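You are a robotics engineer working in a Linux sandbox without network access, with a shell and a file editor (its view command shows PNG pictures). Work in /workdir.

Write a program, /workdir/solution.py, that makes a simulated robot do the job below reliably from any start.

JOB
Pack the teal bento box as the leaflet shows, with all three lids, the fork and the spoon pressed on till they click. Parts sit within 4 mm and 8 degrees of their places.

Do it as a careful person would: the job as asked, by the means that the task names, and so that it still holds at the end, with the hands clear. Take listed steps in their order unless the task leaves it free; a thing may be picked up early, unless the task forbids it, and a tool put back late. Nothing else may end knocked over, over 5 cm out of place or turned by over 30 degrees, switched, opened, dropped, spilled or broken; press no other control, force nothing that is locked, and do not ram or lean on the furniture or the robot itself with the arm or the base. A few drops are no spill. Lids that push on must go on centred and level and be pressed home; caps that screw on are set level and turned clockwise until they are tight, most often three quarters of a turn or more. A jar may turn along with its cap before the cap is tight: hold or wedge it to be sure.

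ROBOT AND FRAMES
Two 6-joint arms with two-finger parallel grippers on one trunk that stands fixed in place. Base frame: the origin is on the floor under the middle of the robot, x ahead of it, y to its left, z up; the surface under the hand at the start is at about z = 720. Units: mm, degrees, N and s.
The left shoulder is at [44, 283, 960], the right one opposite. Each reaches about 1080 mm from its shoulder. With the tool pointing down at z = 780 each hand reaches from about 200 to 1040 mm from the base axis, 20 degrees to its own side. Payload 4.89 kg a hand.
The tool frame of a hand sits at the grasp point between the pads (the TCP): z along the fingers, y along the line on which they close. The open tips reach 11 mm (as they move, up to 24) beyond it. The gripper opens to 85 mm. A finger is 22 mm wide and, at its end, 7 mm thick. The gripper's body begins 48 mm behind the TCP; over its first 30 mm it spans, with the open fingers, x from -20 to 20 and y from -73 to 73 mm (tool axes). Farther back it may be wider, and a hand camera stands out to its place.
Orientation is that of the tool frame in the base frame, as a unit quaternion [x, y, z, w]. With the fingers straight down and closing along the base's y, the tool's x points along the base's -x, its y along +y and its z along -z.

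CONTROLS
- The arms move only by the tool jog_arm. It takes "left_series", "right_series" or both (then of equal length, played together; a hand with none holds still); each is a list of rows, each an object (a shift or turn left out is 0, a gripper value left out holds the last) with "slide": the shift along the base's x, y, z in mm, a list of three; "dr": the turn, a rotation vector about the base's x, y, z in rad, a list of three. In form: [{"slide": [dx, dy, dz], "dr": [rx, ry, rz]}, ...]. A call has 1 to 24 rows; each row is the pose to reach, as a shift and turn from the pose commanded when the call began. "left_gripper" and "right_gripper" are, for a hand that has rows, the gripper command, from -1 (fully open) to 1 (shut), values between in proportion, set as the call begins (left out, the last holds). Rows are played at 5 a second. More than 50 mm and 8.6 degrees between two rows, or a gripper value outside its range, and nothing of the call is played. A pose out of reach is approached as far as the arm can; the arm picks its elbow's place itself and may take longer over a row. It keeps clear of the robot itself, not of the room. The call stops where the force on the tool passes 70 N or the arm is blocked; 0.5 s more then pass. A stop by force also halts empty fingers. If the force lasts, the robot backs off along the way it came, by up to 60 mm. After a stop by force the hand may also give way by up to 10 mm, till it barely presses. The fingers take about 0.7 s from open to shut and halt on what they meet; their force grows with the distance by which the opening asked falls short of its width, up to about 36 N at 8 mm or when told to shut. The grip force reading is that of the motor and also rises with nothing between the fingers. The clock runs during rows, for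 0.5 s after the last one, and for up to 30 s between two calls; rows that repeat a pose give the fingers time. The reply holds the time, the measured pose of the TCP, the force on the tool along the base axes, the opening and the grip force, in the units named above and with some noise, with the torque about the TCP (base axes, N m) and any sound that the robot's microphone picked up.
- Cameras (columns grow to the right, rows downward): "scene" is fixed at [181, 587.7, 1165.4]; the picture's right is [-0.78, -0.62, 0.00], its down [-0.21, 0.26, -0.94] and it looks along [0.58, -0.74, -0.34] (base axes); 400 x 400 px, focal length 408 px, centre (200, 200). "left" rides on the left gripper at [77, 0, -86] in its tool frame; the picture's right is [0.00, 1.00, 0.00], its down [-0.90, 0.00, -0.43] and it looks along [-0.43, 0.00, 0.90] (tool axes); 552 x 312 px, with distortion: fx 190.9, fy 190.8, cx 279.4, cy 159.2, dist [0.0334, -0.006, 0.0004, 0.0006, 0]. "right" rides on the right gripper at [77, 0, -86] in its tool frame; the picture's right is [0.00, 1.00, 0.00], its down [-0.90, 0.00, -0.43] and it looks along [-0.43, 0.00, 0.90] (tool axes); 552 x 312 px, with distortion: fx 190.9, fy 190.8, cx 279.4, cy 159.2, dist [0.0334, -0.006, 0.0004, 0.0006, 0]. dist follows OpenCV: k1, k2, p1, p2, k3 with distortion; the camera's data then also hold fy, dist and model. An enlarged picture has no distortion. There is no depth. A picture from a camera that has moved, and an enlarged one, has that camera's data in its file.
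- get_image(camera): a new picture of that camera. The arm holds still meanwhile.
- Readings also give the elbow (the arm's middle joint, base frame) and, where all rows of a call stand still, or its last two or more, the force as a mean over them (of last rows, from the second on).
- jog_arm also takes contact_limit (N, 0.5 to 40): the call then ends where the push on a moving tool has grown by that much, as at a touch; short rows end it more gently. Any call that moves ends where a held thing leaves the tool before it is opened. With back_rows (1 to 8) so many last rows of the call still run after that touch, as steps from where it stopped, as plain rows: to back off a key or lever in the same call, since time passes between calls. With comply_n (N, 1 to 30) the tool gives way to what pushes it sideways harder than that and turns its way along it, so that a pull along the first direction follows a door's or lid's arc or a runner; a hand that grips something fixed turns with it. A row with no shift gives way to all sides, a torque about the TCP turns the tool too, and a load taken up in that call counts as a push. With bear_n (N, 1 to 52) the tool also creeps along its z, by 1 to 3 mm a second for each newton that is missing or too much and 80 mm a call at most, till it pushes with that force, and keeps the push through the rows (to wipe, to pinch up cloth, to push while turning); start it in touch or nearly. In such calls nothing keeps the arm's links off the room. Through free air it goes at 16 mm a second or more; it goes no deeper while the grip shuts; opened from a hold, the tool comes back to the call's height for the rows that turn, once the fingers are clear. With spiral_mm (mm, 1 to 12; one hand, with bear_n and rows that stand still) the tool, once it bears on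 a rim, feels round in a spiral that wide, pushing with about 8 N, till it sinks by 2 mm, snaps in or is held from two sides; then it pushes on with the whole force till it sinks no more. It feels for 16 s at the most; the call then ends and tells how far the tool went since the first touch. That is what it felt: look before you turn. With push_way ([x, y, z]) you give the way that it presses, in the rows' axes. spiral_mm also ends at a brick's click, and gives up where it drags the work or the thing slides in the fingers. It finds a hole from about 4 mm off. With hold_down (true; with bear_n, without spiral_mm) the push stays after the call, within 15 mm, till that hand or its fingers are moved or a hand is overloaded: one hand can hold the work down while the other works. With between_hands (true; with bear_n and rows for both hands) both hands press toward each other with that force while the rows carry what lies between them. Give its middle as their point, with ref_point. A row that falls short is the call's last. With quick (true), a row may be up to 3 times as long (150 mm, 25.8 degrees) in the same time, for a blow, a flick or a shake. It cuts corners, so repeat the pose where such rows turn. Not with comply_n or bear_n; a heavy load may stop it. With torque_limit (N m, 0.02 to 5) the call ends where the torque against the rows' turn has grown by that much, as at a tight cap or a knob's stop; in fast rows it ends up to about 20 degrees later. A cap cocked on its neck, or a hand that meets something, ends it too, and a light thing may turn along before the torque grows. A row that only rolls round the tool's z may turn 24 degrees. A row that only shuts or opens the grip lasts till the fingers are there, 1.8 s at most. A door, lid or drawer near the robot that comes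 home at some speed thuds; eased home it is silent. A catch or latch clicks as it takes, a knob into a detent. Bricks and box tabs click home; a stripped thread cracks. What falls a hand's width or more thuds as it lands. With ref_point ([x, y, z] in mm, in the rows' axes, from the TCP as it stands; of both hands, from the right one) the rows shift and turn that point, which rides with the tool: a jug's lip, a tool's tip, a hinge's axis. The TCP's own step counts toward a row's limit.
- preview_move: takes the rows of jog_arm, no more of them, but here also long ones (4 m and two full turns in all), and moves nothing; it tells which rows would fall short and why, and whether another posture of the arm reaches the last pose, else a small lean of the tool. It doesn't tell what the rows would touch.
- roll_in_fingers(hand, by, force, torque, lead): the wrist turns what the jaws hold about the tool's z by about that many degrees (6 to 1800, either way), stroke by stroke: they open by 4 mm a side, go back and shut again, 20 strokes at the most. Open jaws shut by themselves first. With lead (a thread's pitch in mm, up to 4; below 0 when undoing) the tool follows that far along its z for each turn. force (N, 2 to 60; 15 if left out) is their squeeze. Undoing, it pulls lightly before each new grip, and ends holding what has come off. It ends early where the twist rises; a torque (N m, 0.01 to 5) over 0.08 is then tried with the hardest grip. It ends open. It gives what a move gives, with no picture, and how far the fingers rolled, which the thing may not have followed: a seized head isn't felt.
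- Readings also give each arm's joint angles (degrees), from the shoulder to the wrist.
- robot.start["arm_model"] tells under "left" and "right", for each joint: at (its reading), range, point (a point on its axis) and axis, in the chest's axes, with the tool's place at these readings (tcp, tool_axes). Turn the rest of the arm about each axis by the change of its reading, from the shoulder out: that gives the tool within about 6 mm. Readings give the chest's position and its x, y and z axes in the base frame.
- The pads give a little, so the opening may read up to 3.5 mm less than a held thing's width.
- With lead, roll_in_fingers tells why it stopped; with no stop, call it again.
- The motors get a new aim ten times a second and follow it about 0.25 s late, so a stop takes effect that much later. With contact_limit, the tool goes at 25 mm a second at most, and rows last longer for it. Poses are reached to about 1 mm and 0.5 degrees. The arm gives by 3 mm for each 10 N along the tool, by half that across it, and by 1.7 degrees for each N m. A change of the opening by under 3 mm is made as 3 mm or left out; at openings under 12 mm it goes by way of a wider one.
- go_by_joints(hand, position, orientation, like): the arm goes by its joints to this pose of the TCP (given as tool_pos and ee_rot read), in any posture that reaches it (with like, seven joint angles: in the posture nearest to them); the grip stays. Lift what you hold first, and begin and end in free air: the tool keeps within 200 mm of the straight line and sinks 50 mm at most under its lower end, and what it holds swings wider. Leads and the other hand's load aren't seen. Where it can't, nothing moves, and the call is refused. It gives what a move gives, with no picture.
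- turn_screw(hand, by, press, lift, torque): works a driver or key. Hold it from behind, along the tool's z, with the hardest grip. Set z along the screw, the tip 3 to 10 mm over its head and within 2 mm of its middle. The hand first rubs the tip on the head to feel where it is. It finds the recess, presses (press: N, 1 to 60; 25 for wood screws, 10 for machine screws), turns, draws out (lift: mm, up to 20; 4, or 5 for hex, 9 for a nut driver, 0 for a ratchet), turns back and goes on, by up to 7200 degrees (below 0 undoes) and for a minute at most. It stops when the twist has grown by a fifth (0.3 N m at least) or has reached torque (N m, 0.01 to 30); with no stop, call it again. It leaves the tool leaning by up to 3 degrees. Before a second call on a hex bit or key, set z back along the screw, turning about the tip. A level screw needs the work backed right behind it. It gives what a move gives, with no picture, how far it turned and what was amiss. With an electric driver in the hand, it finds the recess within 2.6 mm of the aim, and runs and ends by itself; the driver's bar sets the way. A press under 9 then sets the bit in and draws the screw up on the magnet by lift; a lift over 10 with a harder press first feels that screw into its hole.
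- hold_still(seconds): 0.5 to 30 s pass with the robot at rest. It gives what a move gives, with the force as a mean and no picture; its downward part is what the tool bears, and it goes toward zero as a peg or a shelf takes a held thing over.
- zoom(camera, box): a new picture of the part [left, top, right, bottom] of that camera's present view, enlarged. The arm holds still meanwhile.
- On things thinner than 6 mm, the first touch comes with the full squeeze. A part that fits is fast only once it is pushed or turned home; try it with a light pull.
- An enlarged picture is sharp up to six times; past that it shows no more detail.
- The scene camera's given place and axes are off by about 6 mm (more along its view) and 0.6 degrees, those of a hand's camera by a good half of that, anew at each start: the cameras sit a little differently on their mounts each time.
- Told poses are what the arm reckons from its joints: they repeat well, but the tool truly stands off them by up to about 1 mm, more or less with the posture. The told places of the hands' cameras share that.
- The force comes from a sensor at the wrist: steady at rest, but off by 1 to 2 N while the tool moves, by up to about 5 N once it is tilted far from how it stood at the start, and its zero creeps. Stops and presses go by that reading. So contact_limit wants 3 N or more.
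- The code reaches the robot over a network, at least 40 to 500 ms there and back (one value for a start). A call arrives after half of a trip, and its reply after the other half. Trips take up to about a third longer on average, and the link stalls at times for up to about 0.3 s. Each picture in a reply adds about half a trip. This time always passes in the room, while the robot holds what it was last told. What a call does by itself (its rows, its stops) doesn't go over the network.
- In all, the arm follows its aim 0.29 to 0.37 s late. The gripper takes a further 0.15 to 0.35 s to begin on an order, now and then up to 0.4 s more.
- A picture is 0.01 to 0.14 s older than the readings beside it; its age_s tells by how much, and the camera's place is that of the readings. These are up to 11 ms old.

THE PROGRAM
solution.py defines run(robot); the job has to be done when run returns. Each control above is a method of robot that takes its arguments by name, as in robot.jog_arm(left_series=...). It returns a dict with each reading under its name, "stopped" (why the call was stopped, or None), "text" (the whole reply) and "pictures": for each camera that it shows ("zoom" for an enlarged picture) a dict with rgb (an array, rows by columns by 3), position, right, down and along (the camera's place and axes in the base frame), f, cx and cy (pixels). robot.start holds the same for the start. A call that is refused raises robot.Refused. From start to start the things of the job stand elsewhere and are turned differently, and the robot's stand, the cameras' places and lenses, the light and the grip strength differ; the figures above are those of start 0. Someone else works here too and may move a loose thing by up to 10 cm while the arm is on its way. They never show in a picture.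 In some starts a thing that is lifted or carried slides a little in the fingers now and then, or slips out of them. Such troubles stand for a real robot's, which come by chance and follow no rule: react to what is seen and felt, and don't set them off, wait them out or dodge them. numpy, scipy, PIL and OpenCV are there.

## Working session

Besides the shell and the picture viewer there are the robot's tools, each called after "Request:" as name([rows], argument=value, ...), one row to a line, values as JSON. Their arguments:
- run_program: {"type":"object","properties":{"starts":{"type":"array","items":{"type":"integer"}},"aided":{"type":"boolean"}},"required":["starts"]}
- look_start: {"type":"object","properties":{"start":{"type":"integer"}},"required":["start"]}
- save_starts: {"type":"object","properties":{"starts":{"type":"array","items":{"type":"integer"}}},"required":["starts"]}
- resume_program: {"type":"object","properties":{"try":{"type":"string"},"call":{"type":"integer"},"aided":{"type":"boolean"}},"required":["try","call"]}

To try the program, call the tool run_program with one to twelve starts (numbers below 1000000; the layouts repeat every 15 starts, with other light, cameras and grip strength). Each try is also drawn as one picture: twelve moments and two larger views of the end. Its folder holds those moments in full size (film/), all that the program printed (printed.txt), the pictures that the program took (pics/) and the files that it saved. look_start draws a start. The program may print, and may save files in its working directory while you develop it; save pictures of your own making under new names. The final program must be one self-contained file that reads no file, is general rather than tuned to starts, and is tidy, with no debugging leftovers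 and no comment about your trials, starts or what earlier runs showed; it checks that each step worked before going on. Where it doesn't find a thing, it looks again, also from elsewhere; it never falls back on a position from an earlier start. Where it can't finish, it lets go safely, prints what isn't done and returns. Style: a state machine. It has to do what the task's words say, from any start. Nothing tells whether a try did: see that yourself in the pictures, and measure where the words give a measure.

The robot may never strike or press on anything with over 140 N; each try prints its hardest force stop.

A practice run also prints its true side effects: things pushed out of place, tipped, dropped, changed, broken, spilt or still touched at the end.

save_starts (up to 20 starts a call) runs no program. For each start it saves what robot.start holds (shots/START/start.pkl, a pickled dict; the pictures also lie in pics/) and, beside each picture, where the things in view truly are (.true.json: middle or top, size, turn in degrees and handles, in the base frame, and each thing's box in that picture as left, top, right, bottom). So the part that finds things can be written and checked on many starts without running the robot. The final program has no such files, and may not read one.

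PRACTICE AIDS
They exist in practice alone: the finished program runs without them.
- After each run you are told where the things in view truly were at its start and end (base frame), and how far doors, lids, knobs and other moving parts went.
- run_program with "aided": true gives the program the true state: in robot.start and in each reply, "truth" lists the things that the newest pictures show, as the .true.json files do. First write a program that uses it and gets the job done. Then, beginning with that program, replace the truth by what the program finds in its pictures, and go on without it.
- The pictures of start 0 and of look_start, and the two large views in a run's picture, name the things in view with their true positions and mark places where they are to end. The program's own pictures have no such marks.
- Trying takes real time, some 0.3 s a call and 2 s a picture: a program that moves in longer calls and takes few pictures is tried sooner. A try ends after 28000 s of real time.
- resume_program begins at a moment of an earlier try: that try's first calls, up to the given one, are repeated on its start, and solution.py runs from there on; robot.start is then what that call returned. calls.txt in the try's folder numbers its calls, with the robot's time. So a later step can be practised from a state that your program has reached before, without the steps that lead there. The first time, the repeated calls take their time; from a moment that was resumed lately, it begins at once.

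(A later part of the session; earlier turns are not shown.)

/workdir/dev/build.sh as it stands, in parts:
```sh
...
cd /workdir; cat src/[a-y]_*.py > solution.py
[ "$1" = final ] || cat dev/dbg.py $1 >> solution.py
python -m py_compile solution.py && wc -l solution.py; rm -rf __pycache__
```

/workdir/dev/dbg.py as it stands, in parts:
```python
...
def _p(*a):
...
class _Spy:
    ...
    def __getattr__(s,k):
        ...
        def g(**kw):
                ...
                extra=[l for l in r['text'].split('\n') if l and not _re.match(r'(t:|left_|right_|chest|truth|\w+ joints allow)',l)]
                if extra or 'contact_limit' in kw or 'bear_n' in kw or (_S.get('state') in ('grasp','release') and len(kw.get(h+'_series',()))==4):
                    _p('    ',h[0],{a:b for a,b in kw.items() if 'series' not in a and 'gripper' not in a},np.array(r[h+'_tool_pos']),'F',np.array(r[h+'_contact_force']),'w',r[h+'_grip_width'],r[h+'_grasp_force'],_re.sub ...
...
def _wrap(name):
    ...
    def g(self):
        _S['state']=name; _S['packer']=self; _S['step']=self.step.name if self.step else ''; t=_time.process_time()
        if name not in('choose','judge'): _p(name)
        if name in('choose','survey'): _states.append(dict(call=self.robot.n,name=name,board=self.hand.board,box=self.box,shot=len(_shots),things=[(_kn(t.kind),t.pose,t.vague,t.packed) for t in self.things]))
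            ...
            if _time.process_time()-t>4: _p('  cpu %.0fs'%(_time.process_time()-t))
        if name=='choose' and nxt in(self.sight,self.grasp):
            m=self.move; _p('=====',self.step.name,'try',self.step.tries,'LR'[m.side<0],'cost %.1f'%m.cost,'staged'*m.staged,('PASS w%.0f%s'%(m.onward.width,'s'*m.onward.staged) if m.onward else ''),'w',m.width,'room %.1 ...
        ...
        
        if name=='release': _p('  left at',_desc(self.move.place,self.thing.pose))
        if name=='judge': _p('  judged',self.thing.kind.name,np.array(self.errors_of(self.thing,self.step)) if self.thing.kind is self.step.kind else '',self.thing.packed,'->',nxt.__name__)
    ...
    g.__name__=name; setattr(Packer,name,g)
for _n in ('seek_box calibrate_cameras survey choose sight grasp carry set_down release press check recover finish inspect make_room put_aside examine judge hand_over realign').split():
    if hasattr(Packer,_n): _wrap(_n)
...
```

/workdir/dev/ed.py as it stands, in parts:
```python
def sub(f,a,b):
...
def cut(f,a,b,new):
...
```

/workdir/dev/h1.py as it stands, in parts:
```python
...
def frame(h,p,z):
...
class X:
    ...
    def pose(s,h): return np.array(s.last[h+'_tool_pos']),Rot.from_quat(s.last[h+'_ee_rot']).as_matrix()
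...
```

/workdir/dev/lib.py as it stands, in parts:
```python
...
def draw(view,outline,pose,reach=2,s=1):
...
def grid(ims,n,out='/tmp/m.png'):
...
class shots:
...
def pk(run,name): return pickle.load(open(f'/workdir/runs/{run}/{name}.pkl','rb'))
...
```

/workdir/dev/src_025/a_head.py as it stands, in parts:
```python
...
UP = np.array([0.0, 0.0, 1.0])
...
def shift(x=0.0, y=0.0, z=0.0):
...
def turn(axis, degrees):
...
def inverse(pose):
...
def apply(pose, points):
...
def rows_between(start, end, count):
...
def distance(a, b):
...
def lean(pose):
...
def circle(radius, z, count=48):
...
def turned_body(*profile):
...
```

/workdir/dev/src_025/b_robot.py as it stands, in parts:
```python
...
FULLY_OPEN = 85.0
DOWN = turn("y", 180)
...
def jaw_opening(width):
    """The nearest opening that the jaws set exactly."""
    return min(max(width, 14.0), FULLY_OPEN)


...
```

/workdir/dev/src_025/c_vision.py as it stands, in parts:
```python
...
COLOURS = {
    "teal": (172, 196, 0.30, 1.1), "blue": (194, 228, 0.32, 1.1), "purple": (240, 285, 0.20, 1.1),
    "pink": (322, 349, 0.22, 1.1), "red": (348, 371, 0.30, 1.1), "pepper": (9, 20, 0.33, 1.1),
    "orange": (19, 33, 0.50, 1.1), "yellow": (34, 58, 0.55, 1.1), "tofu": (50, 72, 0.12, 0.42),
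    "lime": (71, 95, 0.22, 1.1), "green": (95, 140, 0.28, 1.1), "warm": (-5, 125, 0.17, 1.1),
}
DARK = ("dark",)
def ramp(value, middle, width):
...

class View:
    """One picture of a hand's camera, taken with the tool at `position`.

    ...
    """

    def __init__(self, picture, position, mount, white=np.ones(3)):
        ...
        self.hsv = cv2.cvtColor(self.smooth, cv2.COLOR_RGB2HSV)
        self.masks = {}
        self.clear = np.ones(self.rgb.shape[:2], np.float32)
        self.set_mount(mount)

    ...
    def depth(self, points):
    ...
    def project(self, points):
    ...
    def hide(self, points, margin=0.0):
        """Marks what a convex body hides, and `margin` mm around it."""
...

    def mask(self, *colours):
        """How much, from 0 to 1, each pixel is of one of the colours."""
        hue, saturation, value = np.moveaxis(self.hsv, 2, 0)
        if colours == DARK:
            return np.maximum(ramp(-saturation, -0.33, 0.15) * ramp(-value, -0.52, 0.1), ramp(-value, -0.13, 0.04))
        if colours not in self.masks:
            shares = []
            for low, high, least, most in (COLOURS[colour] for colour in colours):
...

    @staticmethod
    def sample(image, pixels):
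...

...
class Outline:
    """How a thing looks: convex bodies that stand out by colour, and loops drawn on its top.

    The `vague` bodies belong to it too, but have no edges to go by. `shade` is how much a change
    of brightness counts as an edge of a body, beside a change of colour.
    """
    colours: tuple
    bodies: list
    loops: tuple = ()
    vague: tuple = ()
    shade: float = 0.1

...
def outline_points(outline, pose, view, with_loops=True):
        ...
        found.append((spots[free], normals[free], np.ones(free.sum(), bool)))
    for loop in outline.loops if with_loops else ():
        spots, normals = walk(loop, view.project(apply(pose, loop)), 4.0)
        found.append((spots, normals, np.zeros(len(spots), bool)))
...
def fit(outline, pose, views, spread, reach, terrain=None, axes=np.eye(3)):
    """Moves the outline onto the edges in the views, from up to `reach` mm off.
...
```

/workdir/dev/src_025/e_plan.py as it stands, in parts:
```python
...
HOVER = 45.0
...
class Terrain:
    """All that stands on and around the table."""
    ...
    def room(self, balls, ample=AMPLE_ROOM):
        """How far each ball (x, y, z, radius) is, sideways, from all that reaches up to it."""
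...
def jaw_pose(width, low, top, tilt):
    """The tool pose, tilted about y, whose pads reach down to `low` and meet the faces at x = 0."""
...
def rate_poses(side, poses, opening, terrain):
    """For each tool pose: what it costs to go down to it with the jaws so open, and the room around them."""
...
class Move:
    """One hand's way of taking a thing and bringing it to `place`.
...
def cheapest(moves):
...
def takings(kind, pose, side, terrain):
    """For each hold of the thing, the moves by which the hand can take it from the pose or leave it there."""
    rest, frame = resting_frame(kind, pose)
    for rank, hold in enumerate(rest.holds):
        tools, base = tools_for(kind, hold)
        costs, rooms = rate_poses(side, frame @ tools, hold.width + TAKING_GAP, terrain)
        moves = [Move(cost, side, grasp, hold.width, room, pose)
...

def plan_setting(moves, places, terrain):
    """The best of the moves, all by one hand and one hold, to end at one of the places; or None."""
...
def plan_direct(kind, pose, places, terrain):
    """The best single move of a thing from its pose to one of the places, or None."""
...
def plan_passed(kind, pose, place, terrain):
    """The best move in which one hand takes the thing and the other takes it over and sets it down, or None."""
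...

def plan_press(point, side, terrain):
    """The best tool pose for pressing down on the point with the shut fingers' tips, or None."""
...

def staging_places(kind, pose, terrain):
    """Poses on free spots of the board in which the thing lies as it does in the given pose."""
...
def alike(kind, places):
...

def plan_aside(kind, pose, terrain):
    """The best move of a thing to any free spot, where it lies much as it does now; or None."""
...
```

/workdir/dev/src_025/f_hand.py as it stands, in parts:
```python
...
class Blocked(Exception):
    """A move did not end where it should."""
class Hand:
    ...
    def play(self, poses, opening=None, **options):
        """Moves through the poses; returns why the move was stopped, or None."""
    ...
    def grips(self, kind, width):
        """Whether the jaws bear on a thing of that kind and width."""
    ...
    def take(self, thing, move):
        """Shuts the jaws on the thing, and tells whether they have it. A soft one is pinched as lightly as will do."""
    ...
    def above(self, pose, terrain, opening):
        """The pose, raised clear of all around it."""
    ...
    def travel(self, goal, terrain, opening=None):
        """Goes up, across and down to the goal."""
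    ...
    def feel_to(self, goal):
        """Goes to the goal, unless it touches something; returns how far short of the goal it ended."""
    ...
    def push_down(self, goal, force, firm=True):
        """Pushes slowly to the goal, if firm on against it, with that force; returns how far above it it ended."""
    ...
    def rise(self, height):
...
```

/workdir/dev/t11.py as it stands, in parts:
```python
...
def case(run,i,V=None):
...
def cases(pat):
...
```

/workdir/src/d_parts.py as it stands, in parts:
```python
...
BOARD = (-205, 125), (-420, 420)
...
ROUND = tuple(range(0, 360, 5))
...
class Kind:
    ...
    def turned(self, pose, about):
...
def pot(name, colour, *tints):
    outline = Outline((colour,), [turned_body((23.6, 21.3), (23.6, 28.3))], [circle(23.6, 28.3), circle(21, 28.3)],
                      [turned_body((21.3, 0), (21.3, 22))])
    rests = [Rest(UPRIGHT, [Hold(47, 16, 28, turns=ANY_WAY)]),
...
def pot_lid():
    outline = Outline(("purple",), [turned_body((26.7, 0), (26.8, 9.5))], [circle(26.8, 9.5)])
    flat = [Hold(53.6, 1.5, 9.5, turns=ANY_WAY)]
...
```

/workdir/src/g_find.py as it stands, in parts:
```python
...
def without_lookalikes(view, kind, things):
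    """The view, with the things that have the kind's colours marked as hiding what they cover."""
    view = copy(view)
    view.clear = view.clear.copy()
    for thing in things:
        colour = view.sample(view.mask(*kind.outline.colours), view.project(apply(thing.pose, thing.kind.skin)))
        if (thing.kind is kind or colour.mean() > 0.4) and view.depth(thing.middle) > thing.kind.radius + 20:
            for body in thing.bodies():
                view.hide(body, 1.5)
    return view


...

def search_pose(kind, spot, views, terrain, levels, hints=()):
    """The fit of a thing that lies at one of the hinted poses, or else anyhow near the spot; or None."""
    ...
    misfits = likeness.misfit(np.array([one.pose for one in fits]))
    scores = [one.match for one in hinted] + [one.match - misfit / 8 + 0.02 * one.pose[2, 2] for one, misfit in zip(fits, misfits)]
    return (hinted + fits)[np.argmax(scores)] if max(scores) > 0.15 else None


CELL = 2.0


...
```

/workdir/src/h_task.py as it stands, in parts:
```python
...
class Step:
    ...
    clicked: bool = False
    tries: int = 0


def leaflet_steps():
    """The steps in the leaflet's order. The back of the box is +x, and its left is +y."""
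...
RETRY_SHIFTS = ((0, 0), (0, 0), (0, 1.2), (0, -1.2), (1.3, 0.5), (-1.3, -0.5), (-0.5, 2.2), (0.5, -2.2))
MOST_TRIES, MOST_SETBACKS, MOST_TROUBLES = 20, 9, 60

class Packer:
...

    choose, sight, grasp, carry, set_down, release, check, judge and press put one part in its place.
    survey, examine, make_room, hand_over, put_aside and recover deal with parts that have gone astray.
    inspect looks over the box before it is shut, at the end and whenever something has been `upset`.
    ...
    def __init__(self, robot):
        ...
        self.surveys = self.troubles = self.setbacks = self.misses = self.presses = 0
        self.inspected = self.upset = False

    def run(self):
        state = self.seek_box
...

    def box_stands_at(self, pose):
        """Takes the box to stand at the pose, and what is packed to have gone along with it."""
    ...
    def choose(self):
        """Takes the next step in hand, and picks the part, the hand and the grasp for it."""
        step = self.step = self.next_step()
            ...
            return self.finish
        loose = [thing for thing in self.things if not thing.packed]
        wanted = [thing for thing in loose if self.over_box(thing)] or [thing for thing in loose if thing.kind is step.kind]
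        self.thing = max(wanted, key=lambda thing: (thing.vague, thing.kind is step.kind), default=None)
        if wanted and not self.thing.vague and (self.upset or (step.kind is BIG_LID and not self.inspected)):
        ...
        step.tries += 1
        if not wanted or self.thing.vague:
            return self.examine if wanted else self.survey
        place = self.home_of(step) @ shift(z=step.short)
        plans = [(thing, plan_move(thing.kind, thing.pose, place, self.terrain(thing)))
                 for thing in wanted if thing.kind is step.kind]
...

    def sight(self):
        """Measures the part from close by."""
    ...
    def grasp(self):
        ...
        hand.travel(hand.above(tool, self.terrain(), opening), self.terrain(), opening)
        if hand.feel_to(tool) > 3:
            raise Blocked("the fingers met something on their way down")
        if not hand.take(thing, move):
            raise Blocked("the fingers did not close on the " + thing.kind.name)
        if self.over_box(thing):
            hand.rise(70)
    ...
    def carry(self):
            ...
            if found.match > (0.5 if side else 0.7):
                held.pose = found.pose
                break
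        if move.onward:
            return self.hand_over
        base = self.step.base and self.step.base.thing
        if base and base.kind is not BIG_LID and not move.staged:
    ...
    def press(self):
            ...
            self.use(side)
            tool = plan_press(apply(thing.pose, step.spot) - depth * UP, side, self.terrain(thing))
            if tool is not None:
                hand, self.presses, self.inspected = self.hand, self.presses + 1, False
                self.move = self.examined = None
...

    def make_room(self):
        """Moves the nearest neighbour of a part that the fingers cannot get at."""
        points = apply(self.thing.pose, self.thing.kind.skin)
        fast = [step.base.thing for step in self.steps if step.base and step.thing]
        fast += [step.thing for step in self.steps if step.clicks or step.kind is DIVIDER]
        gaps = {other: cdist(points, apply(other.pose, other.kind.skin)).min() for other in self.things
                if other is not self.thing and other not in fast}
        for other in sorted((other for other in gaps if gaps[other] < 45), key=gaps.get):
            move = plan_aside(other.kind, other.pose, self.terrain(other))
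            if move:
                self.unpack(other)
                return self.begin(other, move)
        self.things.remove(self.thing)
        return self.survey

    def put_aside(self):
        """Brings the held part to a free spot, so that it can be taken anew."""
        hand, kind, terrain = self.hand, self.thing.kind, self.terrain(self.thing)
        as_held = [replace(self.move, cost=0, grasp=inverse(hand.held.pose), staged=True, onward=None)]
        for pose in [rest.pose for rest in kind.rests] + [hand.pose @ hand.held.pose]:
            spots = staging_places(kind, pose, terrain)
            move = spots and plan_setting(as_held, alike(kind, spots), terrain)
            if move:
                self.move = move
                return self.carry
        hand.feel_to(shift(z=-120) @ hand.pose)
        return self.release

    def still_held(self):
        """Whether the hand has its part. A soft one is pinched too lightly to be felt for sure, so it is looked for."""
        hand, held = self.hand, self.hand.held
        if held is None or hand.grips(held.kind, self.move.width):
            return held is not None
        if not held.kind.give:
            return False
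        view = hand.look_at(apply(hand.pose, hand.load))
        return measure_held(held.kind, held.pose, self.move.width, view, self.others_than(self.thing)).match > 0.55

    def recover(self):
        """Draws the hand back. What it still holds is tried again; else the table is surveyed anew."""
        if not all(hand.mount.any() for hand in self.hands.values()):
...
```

View /tmp/m.png

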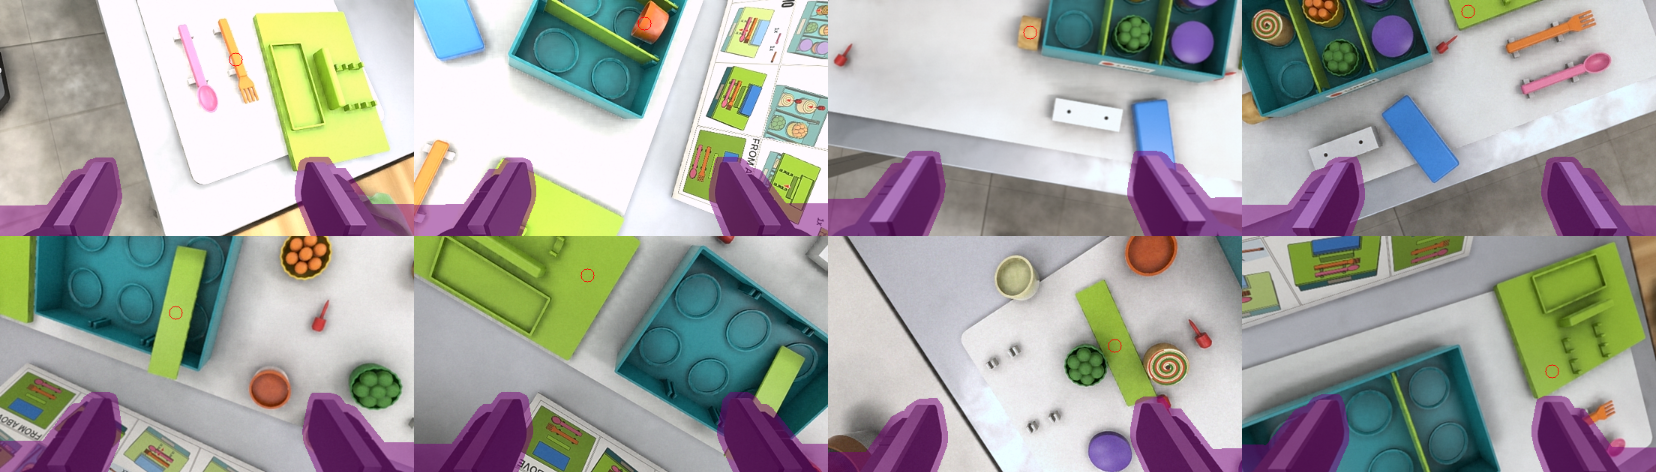

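```bash
cd /workdir; python - <<'E'
import sys; sys.path.insert(0,'/workdir/dev')
from t11 import *
V=shots('025_start208'); 
for st in pk('025_start208','states')[:1]+[s for s in pk('025_start208','states') if s['name']=='survey'][1:3]:
  for v in V[st['shot']:st['shot']+8]:
    out=[]
    for nm,c in (('fork',(697,-390,744)),('spoon',(637,-390,744)),('lid',(822,-420,740)),('tofu',(932,179,745)),('carrot',(619,29,752)),('ice',(636,-212,747)),('plid',(717,43,738)),('pick',(584,178,730))):
        p=v.project(np.array(c,float)[None])
        if v.sample(v.clear,p)[0]>0.9: h=v.sample(v.hsv,p)[0]; out.append('%s %.0f/%.2f'%(nm,h[0],h[1]))
    if out and (v.rgb.max(axis=2)>0.98).mean()>0.2: print(v.hand[0],'%.2f'%(v.rgb.max(axis=2)>0.98).mean(),*out)
import collections
for d in sorted(glob.glob('/workdir/runs/02[45]_*')):
    run=d.split('/')[-1]; st=pk(run,'states')[1]; V=shots(run)
    print(run[-3:],len(st['things']),[k for k,p,v,q in st['things'] if v] or '','%.2f'%max((V[i].rgb.max(axis=2)>0.98).mean() for i in (12,16)),end=' | ')
E
```

```text
r 0.46 fork 41/0.50 spoon 308/0.22 ice 198/0.49
r 0.39 fork 33/0.66 spoon 328/0.32 lid 78/0.63
r 0.44 fork 37/0.68 spoon 323/0.32
r 0.38 fork 39/0.64 spoon 308/0.22 ice 196/0.55
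r 0.46 fork 37/0.61
r 0.41 fork 36/0.59 spoon 318/0.26 lid 78/0.64
r 0.47 fork 42/0.60 spoon 309/0.25 lid 74/0.50
r 0.36 ice 194/0.55
r 0.29 fork 36/0.61 spoon 322/0.28 lid 78/0.62
r 0.42 lid 78/0.54
r 0.45 fork 35/0.65 spoon 324/0.28 lid 78/0.62
r 0.43 fork 39/0.66 spoon 315/0.25 ice 192/0.39
111 16  0.00 | 126 16  0.00 | 152 16  0.00 | 167 16  0.00 | t37 16  0.10 | t39 16  0.00 | t40 16  0.00 | t41 16  0.00 | t42 16  0.00 | t44 16  0.00 | t54 16  0.04 | t59 16  0.01 | 200 16  0.00 | 201 16  0.00 | 202 16  0.00 | 203 16  0.00 | 204 16  0.00 | 205 16  0.00 | 206 16  0.08 | 207 16  0.00 | 208 16 ['FORK'] 0.39 | 209 16  0.00 | 210 16  0.00 | 211 16  0.00 | 
```

```bash
cd /workdir; python - <<'E'
import sys; sys.path.insert(0,'/workdir/dev')
from ed import *
sub('src/c_vision.py','''class View:
''','''def share_of(hsv, colours):
    """How much, from 0 to 1, each pixel is of one of the colours."""
    hue, saturation, value = np.moveaxis(hsv, 2, 0)
    if colours == DARK:
        return np.maximum(ramp(-saturation, -0.33, 0.15) * ramp(-value, -0.52, 0.1), ramp(-value, -0.13, 0.04))
    shares = []
    for low, high, least, most in (COLOURS[colour] for colour in colours):
        off = np.abs((hue - (low + high) / 2 + 180) % 360 - 180)
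        shares.append(ramp(-off, (low - high) / 2, 3) * ramp(saturation, least, least / 2) * ramp(-saturation, -most, 0.1))
    return np.minimum(sum(shares), 1) * ramp(value, 0.1, 0.06)


class View:
''')
cut('src/c_vision.py','    def mask(self, *colours):','    @staticmethod','''    def mask(self, *colours):
        """How much each pixel is of one of the colours, or would be if the picture were not overexposed."""
        if colours not in self.masks:
            self.masks[colours] = np.maximum(share_of(self.hsv, colours), share_of(self.unclipped, colours))
        return self.masks[colours]

''')
sub('src/c_vision.py','''        self.masks = {}
''','''        clipped = ramp(self.smooth * white, 0.975, 0.02) * (self.hsv[..., 1:2] > 0.15)
        self.unclipped = cv2.cvtColor(self.smooth * (1 + 0.22 * clipped.astype(np.float32)), cv2.COLOR_RGB2HSV)
        self.masks = {}
''')
sub('src/g_find.py','''    view = copy(view)
    view.clear = view.clear.copy()
    for thing in things:
        colour = view.sample(view.mask(*kind.outline.colours), view.project(apply(thing.pose, thing.kind.skin)))
        if (thing.kind is kind or colour.mean() > 0.4) and view.depth(thing.middle) > thing.kind.radius + 20:
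            for body in thing.bodies():
                view.hide(body, 1.5)
    return view
''','''    masked = copy(view)
    masked.clear = view.clear.copy()
    for thing in things:
        pixels = view.project(apply(thing.pose, thing.kind.skin))
        colour, clear = view.sample(view.mask(*kind.outline.colours), pixels), view.sample(view.clear, pixels)
        if (thing.kind is kind or colour @ clear > 0.4 * clear.sum()) and view.depth(thing.middle) > thing.kind.radius + 20:
            for body in thing.bodies():
                masked.hide(body, 1.5)
    return masked
''')
# hollow underside of the pot lid
sub('src/c_vision.py','''    The `vague` bodies belong to it too, but have no edges to go by. `shade` is how much a change
    of brightness counts as an edge of a body, beside a change of colour.
    """
    colours: tuple
    bodies: list
    loops: tuple = ()
    vague: tuple = ()
''','''    Overturned, it shows its `under` loops instead. The `vague` bodies belong to it too, but have no
    edges to go by. `shade` is how much a change of brightness counts as an edge of a body, beside a
    change of colour.
    """
    colours: tuple
    bodies: list
    loops: tuple = ()
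    vague: tuple = ()
    under: tuple = ()
''')
sub('src/c_vision.py','''    for loop in outline.loops if with_loops else ():
''','''    eye = apply(inverse(pose), view.eye)
    loops = [loop for loop in outline.loops if eye[2] > loop[0, 2]] + [loop for loop in outline.under if eye[2] < loop[0, 2]]
    for loop in loops if with_loops else ():
''')
sub('src/d_parts.py','[turned_body((26.7, 0), (26.8, 9.5))], [circle(26.8, 9.5)])','[turned_body((26.7, 0), (26.8, 9.5))], [circle(26.8, 9.5)], under=[circle(23.9, 0)])')
E
cat > /tmp/a.py <<'E'
import sys; sys.path.insert(0,'/workdir/dev')
from t11 import *
s,kind,others,raw,T=case('025_start210',0); Te=Terrain(s['board'],s['box'],others); views=[without_lookalikes(v,kind,others) for v in raw]
r=search_pose(kind,s['spot'],views,Te,s['levels'],s['hints']); print(lean(r.pose),r.match)
up=r.pose if r.pose[2,2]>0 else kind.turned(r.pose,OVERTURNED)
def both(p,views,Te):
    out=[]
    for q in (p,kind.turned(p,OVERTURNED)):
        f=fit(kind.outline,q,views,(1,1,1,2,2,0),2.4,Te); out.append(round(f.match,2))
    return out
for rad in (23,23.5,24,24.5):
    kind.outline.under=[circle(rad,0)]; print(rad,both(up,views,Te))
kind.outline.under=[circle(23.9,0)]
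for pat in ('025_*','024_*'):
  for run,i,s,k,others,raw,T in cases(pat):
    if k is POT_LID and np.linalg.norm(s['spot']-T['centre'])<25:
        Te=Terrain(s['board'],s['box'],others); views=[without_lookalikes(v,kind,others) for v in raw]
        r=search_pose(kind,s['spot'],views,Te,s['levels'],s['hints']); up=r.pose if r.pose[2,2]>0 else kind.turned(r.pose,OVERTURNED)
        print(run,T['tilt'],round(lean(r.pose)),both(up,views,Te))
E
(python /tmp/a.py > /tmp/o1 2>&1 &  python dev/t12.py '025_start20[678]' '025_start211' > /tmp/o2 2>&1; wait); cat /tmp/o1 /tmp/o2 | cut -c1-200
```

```text
0.00011459665254114654 0.8569321533923304
23 [np.float64(0.85), np.float64(0.7)]
23.5 [np.float64(0.85), np.float64(0.65)]
24 [np.float64(0.85), np.float64(0.63)]
24.5 [np.float64(0.85), np.float64(0.71)]
025_start204 0 0 [np.float64(0.94), np.float64(0.5)]
025_start207 19 19 [np.float64(0.97), np.float64(0.57)]
025_start209 0 0 [np.float64(0.97), np.float64(0.52)]
025_start210 180 0 [np.float64(0.85), np.float64(0.63)]
024_start111 0 0 [np.float64(0.96), np.float64(0.46)]
024_start39 0 0 [np.float64(0.95), np.float64(0.53)]
024_start59 0 0 [np.float64(0.96), np.float64(0.5)]
207 57 lost [] ['divider? off 23'] []
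207 82 lost [] ['divider? off 35'] []
211 125 lost [] ['divider? off 28'] []
```

```bash
cd /workdir
cat > /tmp/a.py <<'E'
import sys; sys.path.insert(0,'/workdir/dev')
from t11 import *
s,kind,others,raw,T=case('025_start210',0); Te=Terrain(s['board'],s['box'],others); views=[without_lookalikes(v,kind,others) for v in raw]
r=search_pose(kind,s['spot'],views,Te,s['levels'],s['hints']); q=kind.turned(r.pose,OVERTURNED)
rs=np.arange(18,28.1,.5)
for v in views:
    a=np.array([v.sample(v.smooth.mean(axis=2),v.project(apply(q,circle(x,0)))) for x in rs])
    print((np.abs(a[2:]-a[:-2]).mean(axis=1)*1000).round().astype(int))
print(rs[1:-1])
ims=[]
for v in views[:3]:
    c=v.project(apply(q,kind.middle)).astype(int); im=draw(v,kind.outline,q,s=3); ims.append(np.clip(im[max(3*c[1]-230,0):3*c[1]+230,3*c[0]-230:3*c[0]+230]*1.8,0,255).astype('u1'))
grid(ims,3)
E
python /tmp/a.py
```

```text
[ 18  18  22  29  36  36  29  26  39  57  63  59  58  42  18  55 105 115  75]
[10 12 15 19 20 17 13 19 31 35 28 22 27 29 21 28 71 93 69]
[ 17  19  20  22  25  29  27  21  29  47  52  36  58  57  22  40  96 111  69]
[ 27  28  29  33  36  33  26  30  42  53  66  77  84  63  24  55 104 121  85]
[18.5 19.  19.5 20.  20.5 21.  21.5 22.  22.5 23.  23.5 24.  24.5 25.  25.5 26.  26.5 27.  27.5]
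```

View /tmp/m.png

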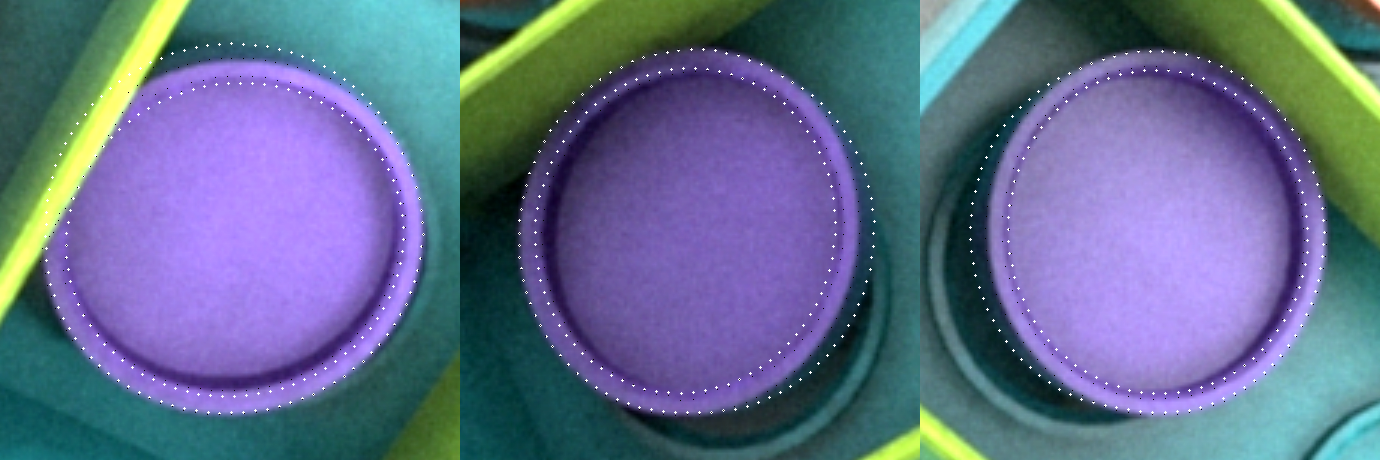

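```bash
cd /workdir; cat > /tmp/a.py <<'E'
import sys; sys.path.insert(0,'/workdir/dev')
from t11 import *
kind=POT_LID
for pat in ('025_*','024_*'):
  for run,i,s,k,others,raw,T in cases(pat):
    if k is POT_LID and np.linalg.norm(s['spot']-T['centre'])<25:
        Te=Terrain(s['board'],s['box'],others); views=[without_lookalikes(v,kind,others) for v in raw]
        kind.outline.under=()
        r=search_pose(kind,s['spot'],views,Te,s['levels'],s['hints']); up=r.pose if r.pose[2,2]>0 else kind.turned(r.pose,OVERTURNED)
        out=[]
        for under in ([circle(26.8,0),circle(24.4,0)],[circle(26.8,0),circle(24.6,0),circle(24.4,0)]):
            kind.outline.under=under
            out.append(fit(kind.outline,kind.turned(up,OVERTURNED),views,(1,1,1,2,2,0),2.4,Te).match)
        g=[]
        for v in views:
            a=np.array([v.sample(v.hsv[...,2],v.project(apply(up,circle(x,9.5)))) for x in (21.5,22.5,23.5,24.5,25.3)])
            g.append(np.median(np.ptp(a,axis=0)/a.max(axis=0)))
        print(run,T['tilt'],'%.2f'%r.match,np.array(out),np.array(g))
E
python /tmp/a.py
```

```text
025_start204 0 0.92 [0.66 0.5 ] [0.04 0.04 0.03 0.04]
025_start207 19 0.97 [0.68 0.52] [0.02 0.02 0.02 0.03]
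025_start209 0 0.92 [0.67 0.51] [0.02 0.02 0.02 0.03]
025_start210 180 0.86 [0.79 0.77] [0.4  0.29 0.24 0.42]
024_start111 0 0.96 [0.64 0.48] [0.02 0.02 0.02 0.02]
024_start39 0 0.93 [0.67 0.52] [0.04 0.03 0.03 0.03]
024_start59 0 0.95 [0.66 0.51] [0.03 0.02 0.02 0.02]
```

```bash
cd /workdir; python - <<'E'
import sys; sys.path.insert(0,'/workdir/dev')
from ed import *
sub('src/d_parts.py','''    outline = Outline(("purple",), [turned_body((26.7, 0), (26.8, 9.5))], [circle(26.8, 9.5)], under=[circle(23.9, 0)])''',
'''    outline = Outline(("purple",), [turned_body((26.7, 0), (26.8, 9.5))], [circle(26.8, 9.5)],
                      under=[circle(26.7, 0), circle(24.4, 0)])''')
sub('src/d_parts.py','[turned_body((21.3, 0), (21.3, 22))])','[turned_body((21.3, 0), (21.3, 22))], [circle(21, 0)])')
sub('src/g_find.py','''def search_pose(kind, spot,''','''def wrong_way_up(pose, views):
    """Whether the views belie a pot lid's pose: its top is plain, while its underside has a rim."""
    upright = pose[2, 2] > 0
    rings = apply(pose, [circle(radius, 9.5 * upright) for radius in (21.5, 22.5, 23.5, 24.5, 25.3)])
    values = np.hstack([view.sample(view.hsv[..., 2], view.project(rings)) for view in views])
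    return upright == (np.median(np.ptp(values, axis=0) / (values.max(axis=0) + 0.01)) > 0.12)


def search_pose(kind, spot,''')
cut('src/g_find.py','    scores = [one.match for one in hinted]','CELL = 2.0','''    scores = [one.match for one in hinted] + [one.match - misfit / 8 + 0.02 * one.pose[2, 2] for one, misfit in zip(fits, misfits)]
    scores -= 0.3 * np.array([kind is POT_LID and wrong_way_up(one.pose, views) for one in hinted + fits])
    return (hinted + fits)[np.argmax(scores)] if max(scores) > 0.15 else None


''')
sub('src/b_robot.py','return min(max(width, 14.0), FULLY_OPEN)','return min(max(width, 14.0), FULLY_OPEN) if width else 0.0')
sub('src/e_plan.py','''    rest, frame = resting_frame(kind, pose)
    for rank''','''    rest, frame = resting_frame(kind, pose)
    if 0 < terrain.board[2, 3] - frame[2, 3] < 3:
        frame[2, 3] = terrain.board[2, 3]
    for rank''')
sub('src/e_plan.py','''def plan_setting(moves''','''def taking_cost(kind, pose, terrain):
    """What the easiest way to take the thing costs."""
    moves = cheapest(move for side in (1, -1) for moves in takings(kind, pose, side, terrain) for move in moves)
    return moves.cost if moves else np.inf


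def plan_setting(moves''')
cut('src/e_plan.py','def plan_press(','def staging_places','''def plan_press(spots, side, terrain, way=np.zeros(3)):
    """The best way to bear on one of the spots, the first by choice, with the shut fingers' tips and to slide on
    by `way`: its cost and its tool pose."""
    tips = np.array([turn("z", about) @ jaw_pose(0, 0, 0.2, tilt) for about in ROUND[::3] for tilt in TILTS[:9]])
    poses = np.vstack([shift(*spot) @ tips for spot in spots])
    costs = np.max([rate_poses(side, shift(*(share * way + UP)) @ poses, 0, terrain)[0] for share in (0, 0.5, 1)], axis=0)
    costs += np.repeat(np.linalg.norm(spots - spots[0], axis=1) / 4, len(tips))
    return costs.min(), poses[np.argmin(costs)]


def room_around(kind, pose, terrain, ways=np.zeros(3)):
    """How far each point of the thing is from the neighbours, when it is shifted by each of the ways."""
    points = apply(pose, kind.skin)
    points[:, 2] = np.maximum(points[:, 2], points[:, 2].min() + 6)
    return terrain.room(np.insert(ways[..., None, :] + points, 3, 1, axis=-1), 25.0)


def plan_drag(kind, pose, terrain, chance):
    """The best move in which the shut fingers bear on the thing and slide it into the open, or None.

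    It costs what it will then cost to take the thing. By `chance` it is not the same move each time.
    """
    ways = circle(1, 0, 12)[:, None] * np.arange(0, 49, 6)[:, None]
    rooms = np.sort(room_around(kind, pose, terrain, ways))
    overlaps = np.maximum.accumulate(np.sum(rooms < 0, axis=2), axis=1)
    ends = apply(inverse(terrain.board), apply(pose, kind.middle) + ways)[..., :2]
    astray = np.abs(ends - np.clip(ends, *np.transpose(BOARD))).max(axis=2)
    lengths = np.linalg.norm(ways, axis=2)
    able = (overlaps <= overlaps[:, :1] + 1) & (astray <= np.maximum(astray[:, :1], 25)) & (lengths > 10)
    gains = rooms[..., :30].mean(axis=2) - lengths / 12 - astray / 4 + chance.normal(0, 0.7, lengths.shape)
    options = [(taking_cost(kind, shift(*way) @ pose, terrain), way) for way in ways[able][np.argsort(-gains[able])[:8]]]
    points = apply(pose, kind.skin)
    crown = points[points[:, 2] > points[:, 2].max() - 2]
    spots = np.vstack([crown.mean(axis=0), crown[::1 + len(crown) // 6]])
    spots[:, 2] = points[:, 2].max()
    for cost, way in sorted(options, key=lambda option: round(min(option[0], 60) / 3)):
        presses = {side: plan_press(spots, side, terrain, way) for side in (1, -1)}
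        side = min(presses, key=lambda side: presses[side][0])
        if presses[side][0] < 30:
            return Move(cost, side, inverse(pose) @ presses[side][1], 0, 0, shift(*way) @ pose)
    return None


''')
cut('src/e_plan.py','def plan_aside(','','''def plan_staged(kind, pose, spots, terrain):
    """The best move of a thing to one of the free spots, where it is let go as low as the fingers allow; or None."""
    for height in (0, 3, 6):
        move = cheapest(plan_direct(kind, pose, alike(kind, [shift(z=height) @ spot]), terrain) for spot in spots)
        if move:
            return replace(move, staged=True)
    return None


def plan_aside(kind, pose, terrain, rest=None):
    """The best move of a thing to any free spot, where it lies as in the `rest` pose or as it does now; or None."""
    spots = staging_places(kind, resting_frame(kind, pose)[0].pose if rest is None else rest, terrain)
    return plan_staged(kind, pose, spots[::1 + len(spots) // 9], terrain)


def plan_move(kind, pose, place, terrain):
    """The best next move toward the place, or None.

    It goes straight there or by way of a free spot. Failing that, a round thing that is overturned
    is laid on its side or tipped over, and any other thing is passed from hand to hand.
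    """
    moves = [plan_direct(kind, pose, alike(kind, [place]), terrain)]
    if moves[0] and moves[0].cost < 15:
        return moves[0]
    spots = [] if kind is DIVIDER else staging_places(kind, kind.rests[0].pose, terrain)
    onward = [(plan_direct(kind, spot, alike(kind, [place]), terrain), spot) for spot in spots]
    onward = sorted((pair for pair in onward if pair[0]), key=lambda pair: pair[0].cost)[:10]
    for second, spot in onward:
        first = plan_staged(kind, pose, [spot], terrain)
        if first:
            costs = sorted([first.cost, second.cost])
            moves.append(replace(first, cost=costs[1] + 0.2 * costs[0] + 4 + first.place[2, 3] - spot[2, 3]))
    if any(moves):
        return cheapest(moves)
    if kind.turns is not ROUND:
        return plan_passed(kind, pose, place, terrain)
    return plan_aside(kind, pose, terrain, turn("y", 68) if kind is POT_LID else LYING) if lean(pose) > 125 else None
''')
# task
cut('src/h_task.py','        place = self.home_of(step) @ shift(z=step.short)','    def sight(self):','''        return self.plan

    def plan(self):
        """Picks the part, the hand and the grasp. A part that cannot go to its place is first brought into the open."""
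        step, wanted = self.step, self.wanted()
        place = self.home_of(step) @ shift(z=step.short)
        moves = {thing: plan_move(thing.kind, thing.pose, place, self.terrain(thing))
                 for thing in wanted if thing.kind is step.kind}
        if not any(moves.values()):
            moves = {thing: plan_aside(thing.kind, thing.pose, self.terrain(thing)) for thing in wanted
                     if self.over_box(thing) or room_around(thing.kind, thing.pose, self.terrain(thing)).min() < 20}
        self.move = cheapest(moves.values())
        if self.move:
            self.thing = next(thing for thing in moves if moves[thing] is self.move)
        return self.begin(self.thing, self.move) if self.move and self.move.room > 1.5 and not step.fumbles else self.make_room

''')
sub('src/h_task.py','''        """Takes the next step in hand, and picks the part, the hand and the grasp for it."""''','''        """Takes the next step in hand, and sees to it that all is known that it needs."""''')
sub('src/h_task.py','''        loose = [thing for thing in self.things if not thing.packed]
        wanted = [thing for thing in loose if self.over_box(thing)] or [thing for thing in loose if thing.kind is step.kind]
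''','''        wanted = self.wanted()
''')
sub('src/h_task.py','''    def box_stands_at(self, pose):''','''    def wanted(self):
        """The parts to be moved next: those that lie loose in or on the box, else those that the step calls for."""
        loose = [thing for thing in self.things if not thing.packed]
        return [thing for thing in loose if self.over_box(thing)] or [thing for thing in loose if thing.kind is self.step.kind]

    def box_stands_at(self, pose):''')
sub('src/h_task.py','''    tries: int = 0
''','''    tries: int = 0
    fumbles: int = 0
    drags: int = 0
''')
sub('src/h_task.py','''        if hand.feel_to(tool) > 3:
            raise Blocked("the fingers met something on their way down")
        if not hand.take(thing, move):
            raise Blocked("the fingers did not close on the " + thing.kind.name)
''','''        if hand.feel_to(tool) > 3 or not hand.take(thing, move):
            self.step.fumbles += 1
            raise Blocked("the fingers did not get hold of the " + thing.kind.name)
''')
sub('src/h_task.py','''                held.pose = found.pose
                break
''','''                held.pose = found.pose
                break
        if found.match < 0.3 and not hand.grips(thing.kind, move.width):
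            raise Blocked("the " + thing.kind.name + " is no longer in the hand")
''')
sub('src/h_task.py','''            tool = plan_press(apply(thing.pose, step.spot) - depth * UP, side, self.terrain(thing))
            if tool is not None:
''','''            cost, tool = plan_press(apply(thing.pose, [step.spot]) - depth * UP, side, self.terrain(thing))
            if cost < np.inf:
''')
cut('src/h_task.py','    def make_room(self):','    def put_aside(self):','''    def make_room(self):
        """Frees a part that is hard to get at, by dragging it or by moving the neighbours that are in the way."""
        thing, step, terrain = self.thing, self.step, self.terrain(self.thing)
        easier = min(taking_cost(thing.kind, thing.pose, terrain) - 3, 20)
        drag = plan_drag(thing.kind, thing.pose, terrain, self.chance)
        if drag and drag.cost < easier and step.drags < 2 + step.fumbles:
            self.move = drag
            return self.drag
        for other in self.in_the_way(easier):
            move = plan_aside(other.kind, other.pose, self.terrain(other))
            if move:
                self.unpack(other)
                return self.begin(other, move)
        if self.move and not (drag and step.fumbles > 2 + 2 * step.drags):
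            return self.begin(thing, self.move)
        self.move, thing.vague = drag, drag is None
        return self.drag if drag else self.survey

    def in_the_way(self, easier):
        """The neighbours that can be moved and without which it costs less than `easier` to take the part."""
        def cost_without(others):
            return taking_cost(thing.kind, thing.pose, self.terrain(thing, *others))

        thing = self.thing
        fast = [step.base.thing for step in self.steps if step.base and step.thing]
        fast += [step.thing for step in self.steps if step.clicks or step.kind is DIVIDER]
        gaps = {other: cdist(apply(thing.pose, thing.kind.skin), apply(other.pose, other.kind.skin)).min()
                for other in self.others_than(thing) if other not in fast}
        near = sorted((other for other in gaps if gaps[other] < 60), key=gaps.get)
        for other in near[::-1]:
            rest = [one for one in near if one is not other]
            near = rest if cost_without(rest) < easier else near
        return near if cost_without(near) < easier else []

    def drag(self):
        """Bears on the part with the shut fingers and slides it along."""
        self.use(self.move.side)
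        hand, thing, terrain = self.hand, self.thing, self.terrain()
        tool, way = thing.pose @ self.move.grasp, (self.move.place - thing.pose)[:3, 3]
        self.step.drags += 1
        self.examined, self.inspected, self.upset = None, False, self.upset or self.over_box(thing)
        hand.travel(hand.above(tool, terrain, 0), terrain, 0)
        hand.feel_to(shift(z=4) @ tool)
        hand.push_down(shift(z=-2) @ tool, 3.5)
        start = shift(z=-1.2 if thing.kind.give else -2.5) @ hand.pose
        hand.play([start] + rows_between(start, shift(*way) @ start, 12), contact_limit=18)
        thing.pose, thing.vague = shift(*(hand.pose - start)[:2, 3]) @ thing.pose, True
        hand.rise(HOVER)
        return self.examine

''')
sub('src/h_task.py','''        self.inspected = self.upset = False
''','''        self.inspected = self.upset = False
        self.chance = np.random.default_rng(0)
''')
sub('src/h_task.py','''    choose, sight, grasp, carry, set_down, release, check, judge and press put one part in its place.
    survey, examine, make_room, hand_over, put_aside and recover deal with parts that have gone astray.''','''    choose, plan, sight, grasp, carry, set_down, release, check, judge and press put one part in its place.
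    survey, examine, make_room, drag, hand_over, put_aside and recover deal with parts that have gone astray.''')
sub('src/h_task.py','MOST_TRIES, MOST_SETBACKS, MOST_TROUBLES = 20, 9, 60','MOST_TRIES, MOST_SETBACKS, MOST_TROUBLES = 24, 9, 60')
sub('src/h_task.py','''        if not wanted or self.thing.vague:
            return self.examine if wanted else self.survey
        return self.plan
''','''        return self.survey if not wanted else self.examine if self.thing.vague else self.plan
''')
sub('dev/dbg.py',"if name=='choose' and nxt in(self.sight,self.grasp):","if name in('plan','make_room') and nxt in(self.sight,self.grasp):")
sub('dev/dbg.py',"if name not in('choose','judge'): _p(name)","if name not in('choose','judge','plan'): _p(name)")
sub('dev/dbg.py',"hand_over realign')","hand_over realign plan drag')")
sub('dev/dbg.py',"        if name=='release':","        if name=='make_room' and nxt==self.drag: m=self.move; _p('  DRAG',self.thing.kind.name,'LR'[m.side<0],'cost %.1f'%m.cost,'way',(m.place-self.thing.pose)[:3,3],'from',self.thing.middle,'tilt %.0f'%lean(self.thing.pose@m.grasp@DOWN))\n        if name=='release':")
sub('dev/dbg.py',"in ('grasp','release') and","in ('grasp','release','hand_over') and")
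E
cat > dev/t13.py <<'E'
import sys,time; sys.path.insert(0,'/workdir/dev')
from t11 import *
class R: start={'pictures':{n:dict(rgb=np.zeros((312,552,3))) for n in('left','right')},**{n+k:v for n in('left','right') for k,v in dict(_ee_rot=[0,1,0,0],_tool_pos=[0,0,0],_grip_width=85,_contact_force=[0,0,0],_grasp_force=0).items()}}
def packer(st):
    P=Packer(R); P.box=st['box']
    for h in P.hands.values(): h.board=st['board']
    P.things=[Thing(globals()[k],p,v,q) for k,p,v,q in st['things']]; P.use=lambda side:None
    for s in P.steps:
        if s.base is None or s.base.thing:
            s.thing=next((t for t in P.things if t.packed and t.kind is s.kind and distance(t.pose,P.home_of(s))<40),None)
    P.step=P.next_step(); return P
def go(P,tag,n=5):
    out=[]; t0=time.time()
    for _ in range(n):
        nxt=P.choose()
        if nxt==P.plan: nxt=nxt()
        if nxt==P.make_room: nxt=nxt()
        m=P.move; th=P.thing
        if nxt==P.drag: out.append('drag %s c%.0f t%.0f'%((m.place-th.pose)[:2,3].round(),m.cost,lean(th.pose@m.grasp@DOWN))); th.pose=m.place; P.step.drags+=1
        elif nxt in(P.sight,P.grasp):
            out.append('%s%s c%.0f w%.0f r%.1f t%.0f/%.0f%s'%(th.kind.name[:6],' PASS' if m.onward else ' staged(%.0f)'%lean(m.place)*m.staged,m.cost,m.width,m.room,lean(th.pose@m.grasp@DOWN),lean(m.place@m.grasp@DOWN),''))
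            if not m.staged: out.append('OK'); break
            th.pose=levelled(th.kind,m.place,P.levels())
        else: out.append(nxt.__name__); break
    print(tag,'%.0fs'%(time.time()-t0),' | '.join(out),flush=True)
if __name__=='__main__':
  for a in sys.argv[1:]:
    run,i=a.split(':'); run=run if '_' in run else '025_start'+run; s,kind,others,raw,T=case(run,int(i))
    st=[x for x in pk(run,'states') if x['call']<=s['call']][-1]; P=packer(dict(st,board=s['board'],box=s['box']))
    views=[without_lookalikes(v,kind,others) for v in raw]
    r=search_pose(kind,s['spot'],views,Terrain(s['board'],s['box'],others),s['levels'],s['hints'])
    P.things=[t for t in P.things if not t.vague and (t.kind is not kind or np.linalg.norm(t.middle-T['centre'])>15)]+[Thing(kind,r.pose)]; P.inspected=True
    go(P,'%s %s e%.1f lean %.0f/%.0f m%.2f'%(a,kind.name,np.linalg.norm(P.things[-1].middle-T['centre']),lean(r.pose),T['tilt'],r.match))
E
grep -h "search#" runs/025_start204/log.txt | awk '{print $1,$2}' | tr '\n' ' '; (python dev/t13.py 203:1 205:0 208:0 211:0 201:-1 202:-1 > /tmp/o1 2>&1 &  python dev/t13.py 206:-1 209:-1 207:-1 210:0 204:-2 > /tmp/o2 2>&1; wait); echo; cat /tmp/o1 /tmp/o2 | cut -c1-260
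```

```text
151 search#0 215 search#1 290 search#2 319 search#3 346 search#4 444 search#5 514 search#6 545 search#7 553 search#8 591 search#9 639 search#10 647 search#11 700 search#12 732 search#13 
203:1 pepper pot e1.0 lean 55/55 m0.86 5s drag [16.  9.] c2 t0 | pepper staged(0) c12 w47 r7.7 t21/34 | pepper c5 w47 r14.0 t0/0 | OK
205:0 divider e0.7 lean 0/0 m1.00 0s divide c3 w3 r14.0 t8/8 | OK
208:0 pepper pot e1.5 lean 96/96 m0.78 6s drag [-10.  -6.] c7 t0 | pepper staged(90) c8 w28 r6.1 t6/1 | pepper staged(0) c18 w47 r7.1 t32/58 | pepper c5 w47 r14.0 t0/0 | OK
211:0 divider e1.3 lean 0/0 m0.96 0s divide c7 w3 r13.4 t24/24 | OK
201:-1 ice pack e0.7 lean 0/0 m0.91 4s drag [-48.   0.] c1 t0 | ice pa c8 w46 r14.0 t8/8 | OK
202:-1 pick e1.0 lean 90/88 m0.98 26s drag [-21.  36.] c7 t8 | pick staged(90) c17 w13 r6.6 t7/1 | pick c11 w13 r14.0 t56/34 | OK
206:-1 spoon e1.4 lean 49/50 m0.95 16s drag [  0. -24.] cinf t0 | drag [-12.   0.] cinf t0 | drag [18.  0.] cinf t0 | drag [  0. -12.] cinf t0 | drag [10.  6.] cinf t0
209:-1 spoon e1.4 lean 0/0 m0.96 8s drag [-36. -21.] c7 t8 | spoon c11 w13 r6.7 t0/0 | OK
207:-1 carrot cup e1.0 lean 107/106 m0.70 10s drag [-16.  -9.] c6 t8 | carrot staged(90) c7 w36 r14.0 t17/2 | carrot staged(0) c17 w48 r14.0 t32/58 | carrot c5 w48 r14.0 t0/0 | OK
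210:0 pot lid e2.1 lean 180/180 m0.79 25s drag [-16.   9.] c1 t0 | pot li staged(180) c3 w54 r14.0 t0/0 | pot li c10 w54 r14.0 t1/0 | OK
204:-2 pick e4.6 lean 180/180 m0.55 1s pick staged(180) c8 w13 r3.2 t8/8 | survey
```

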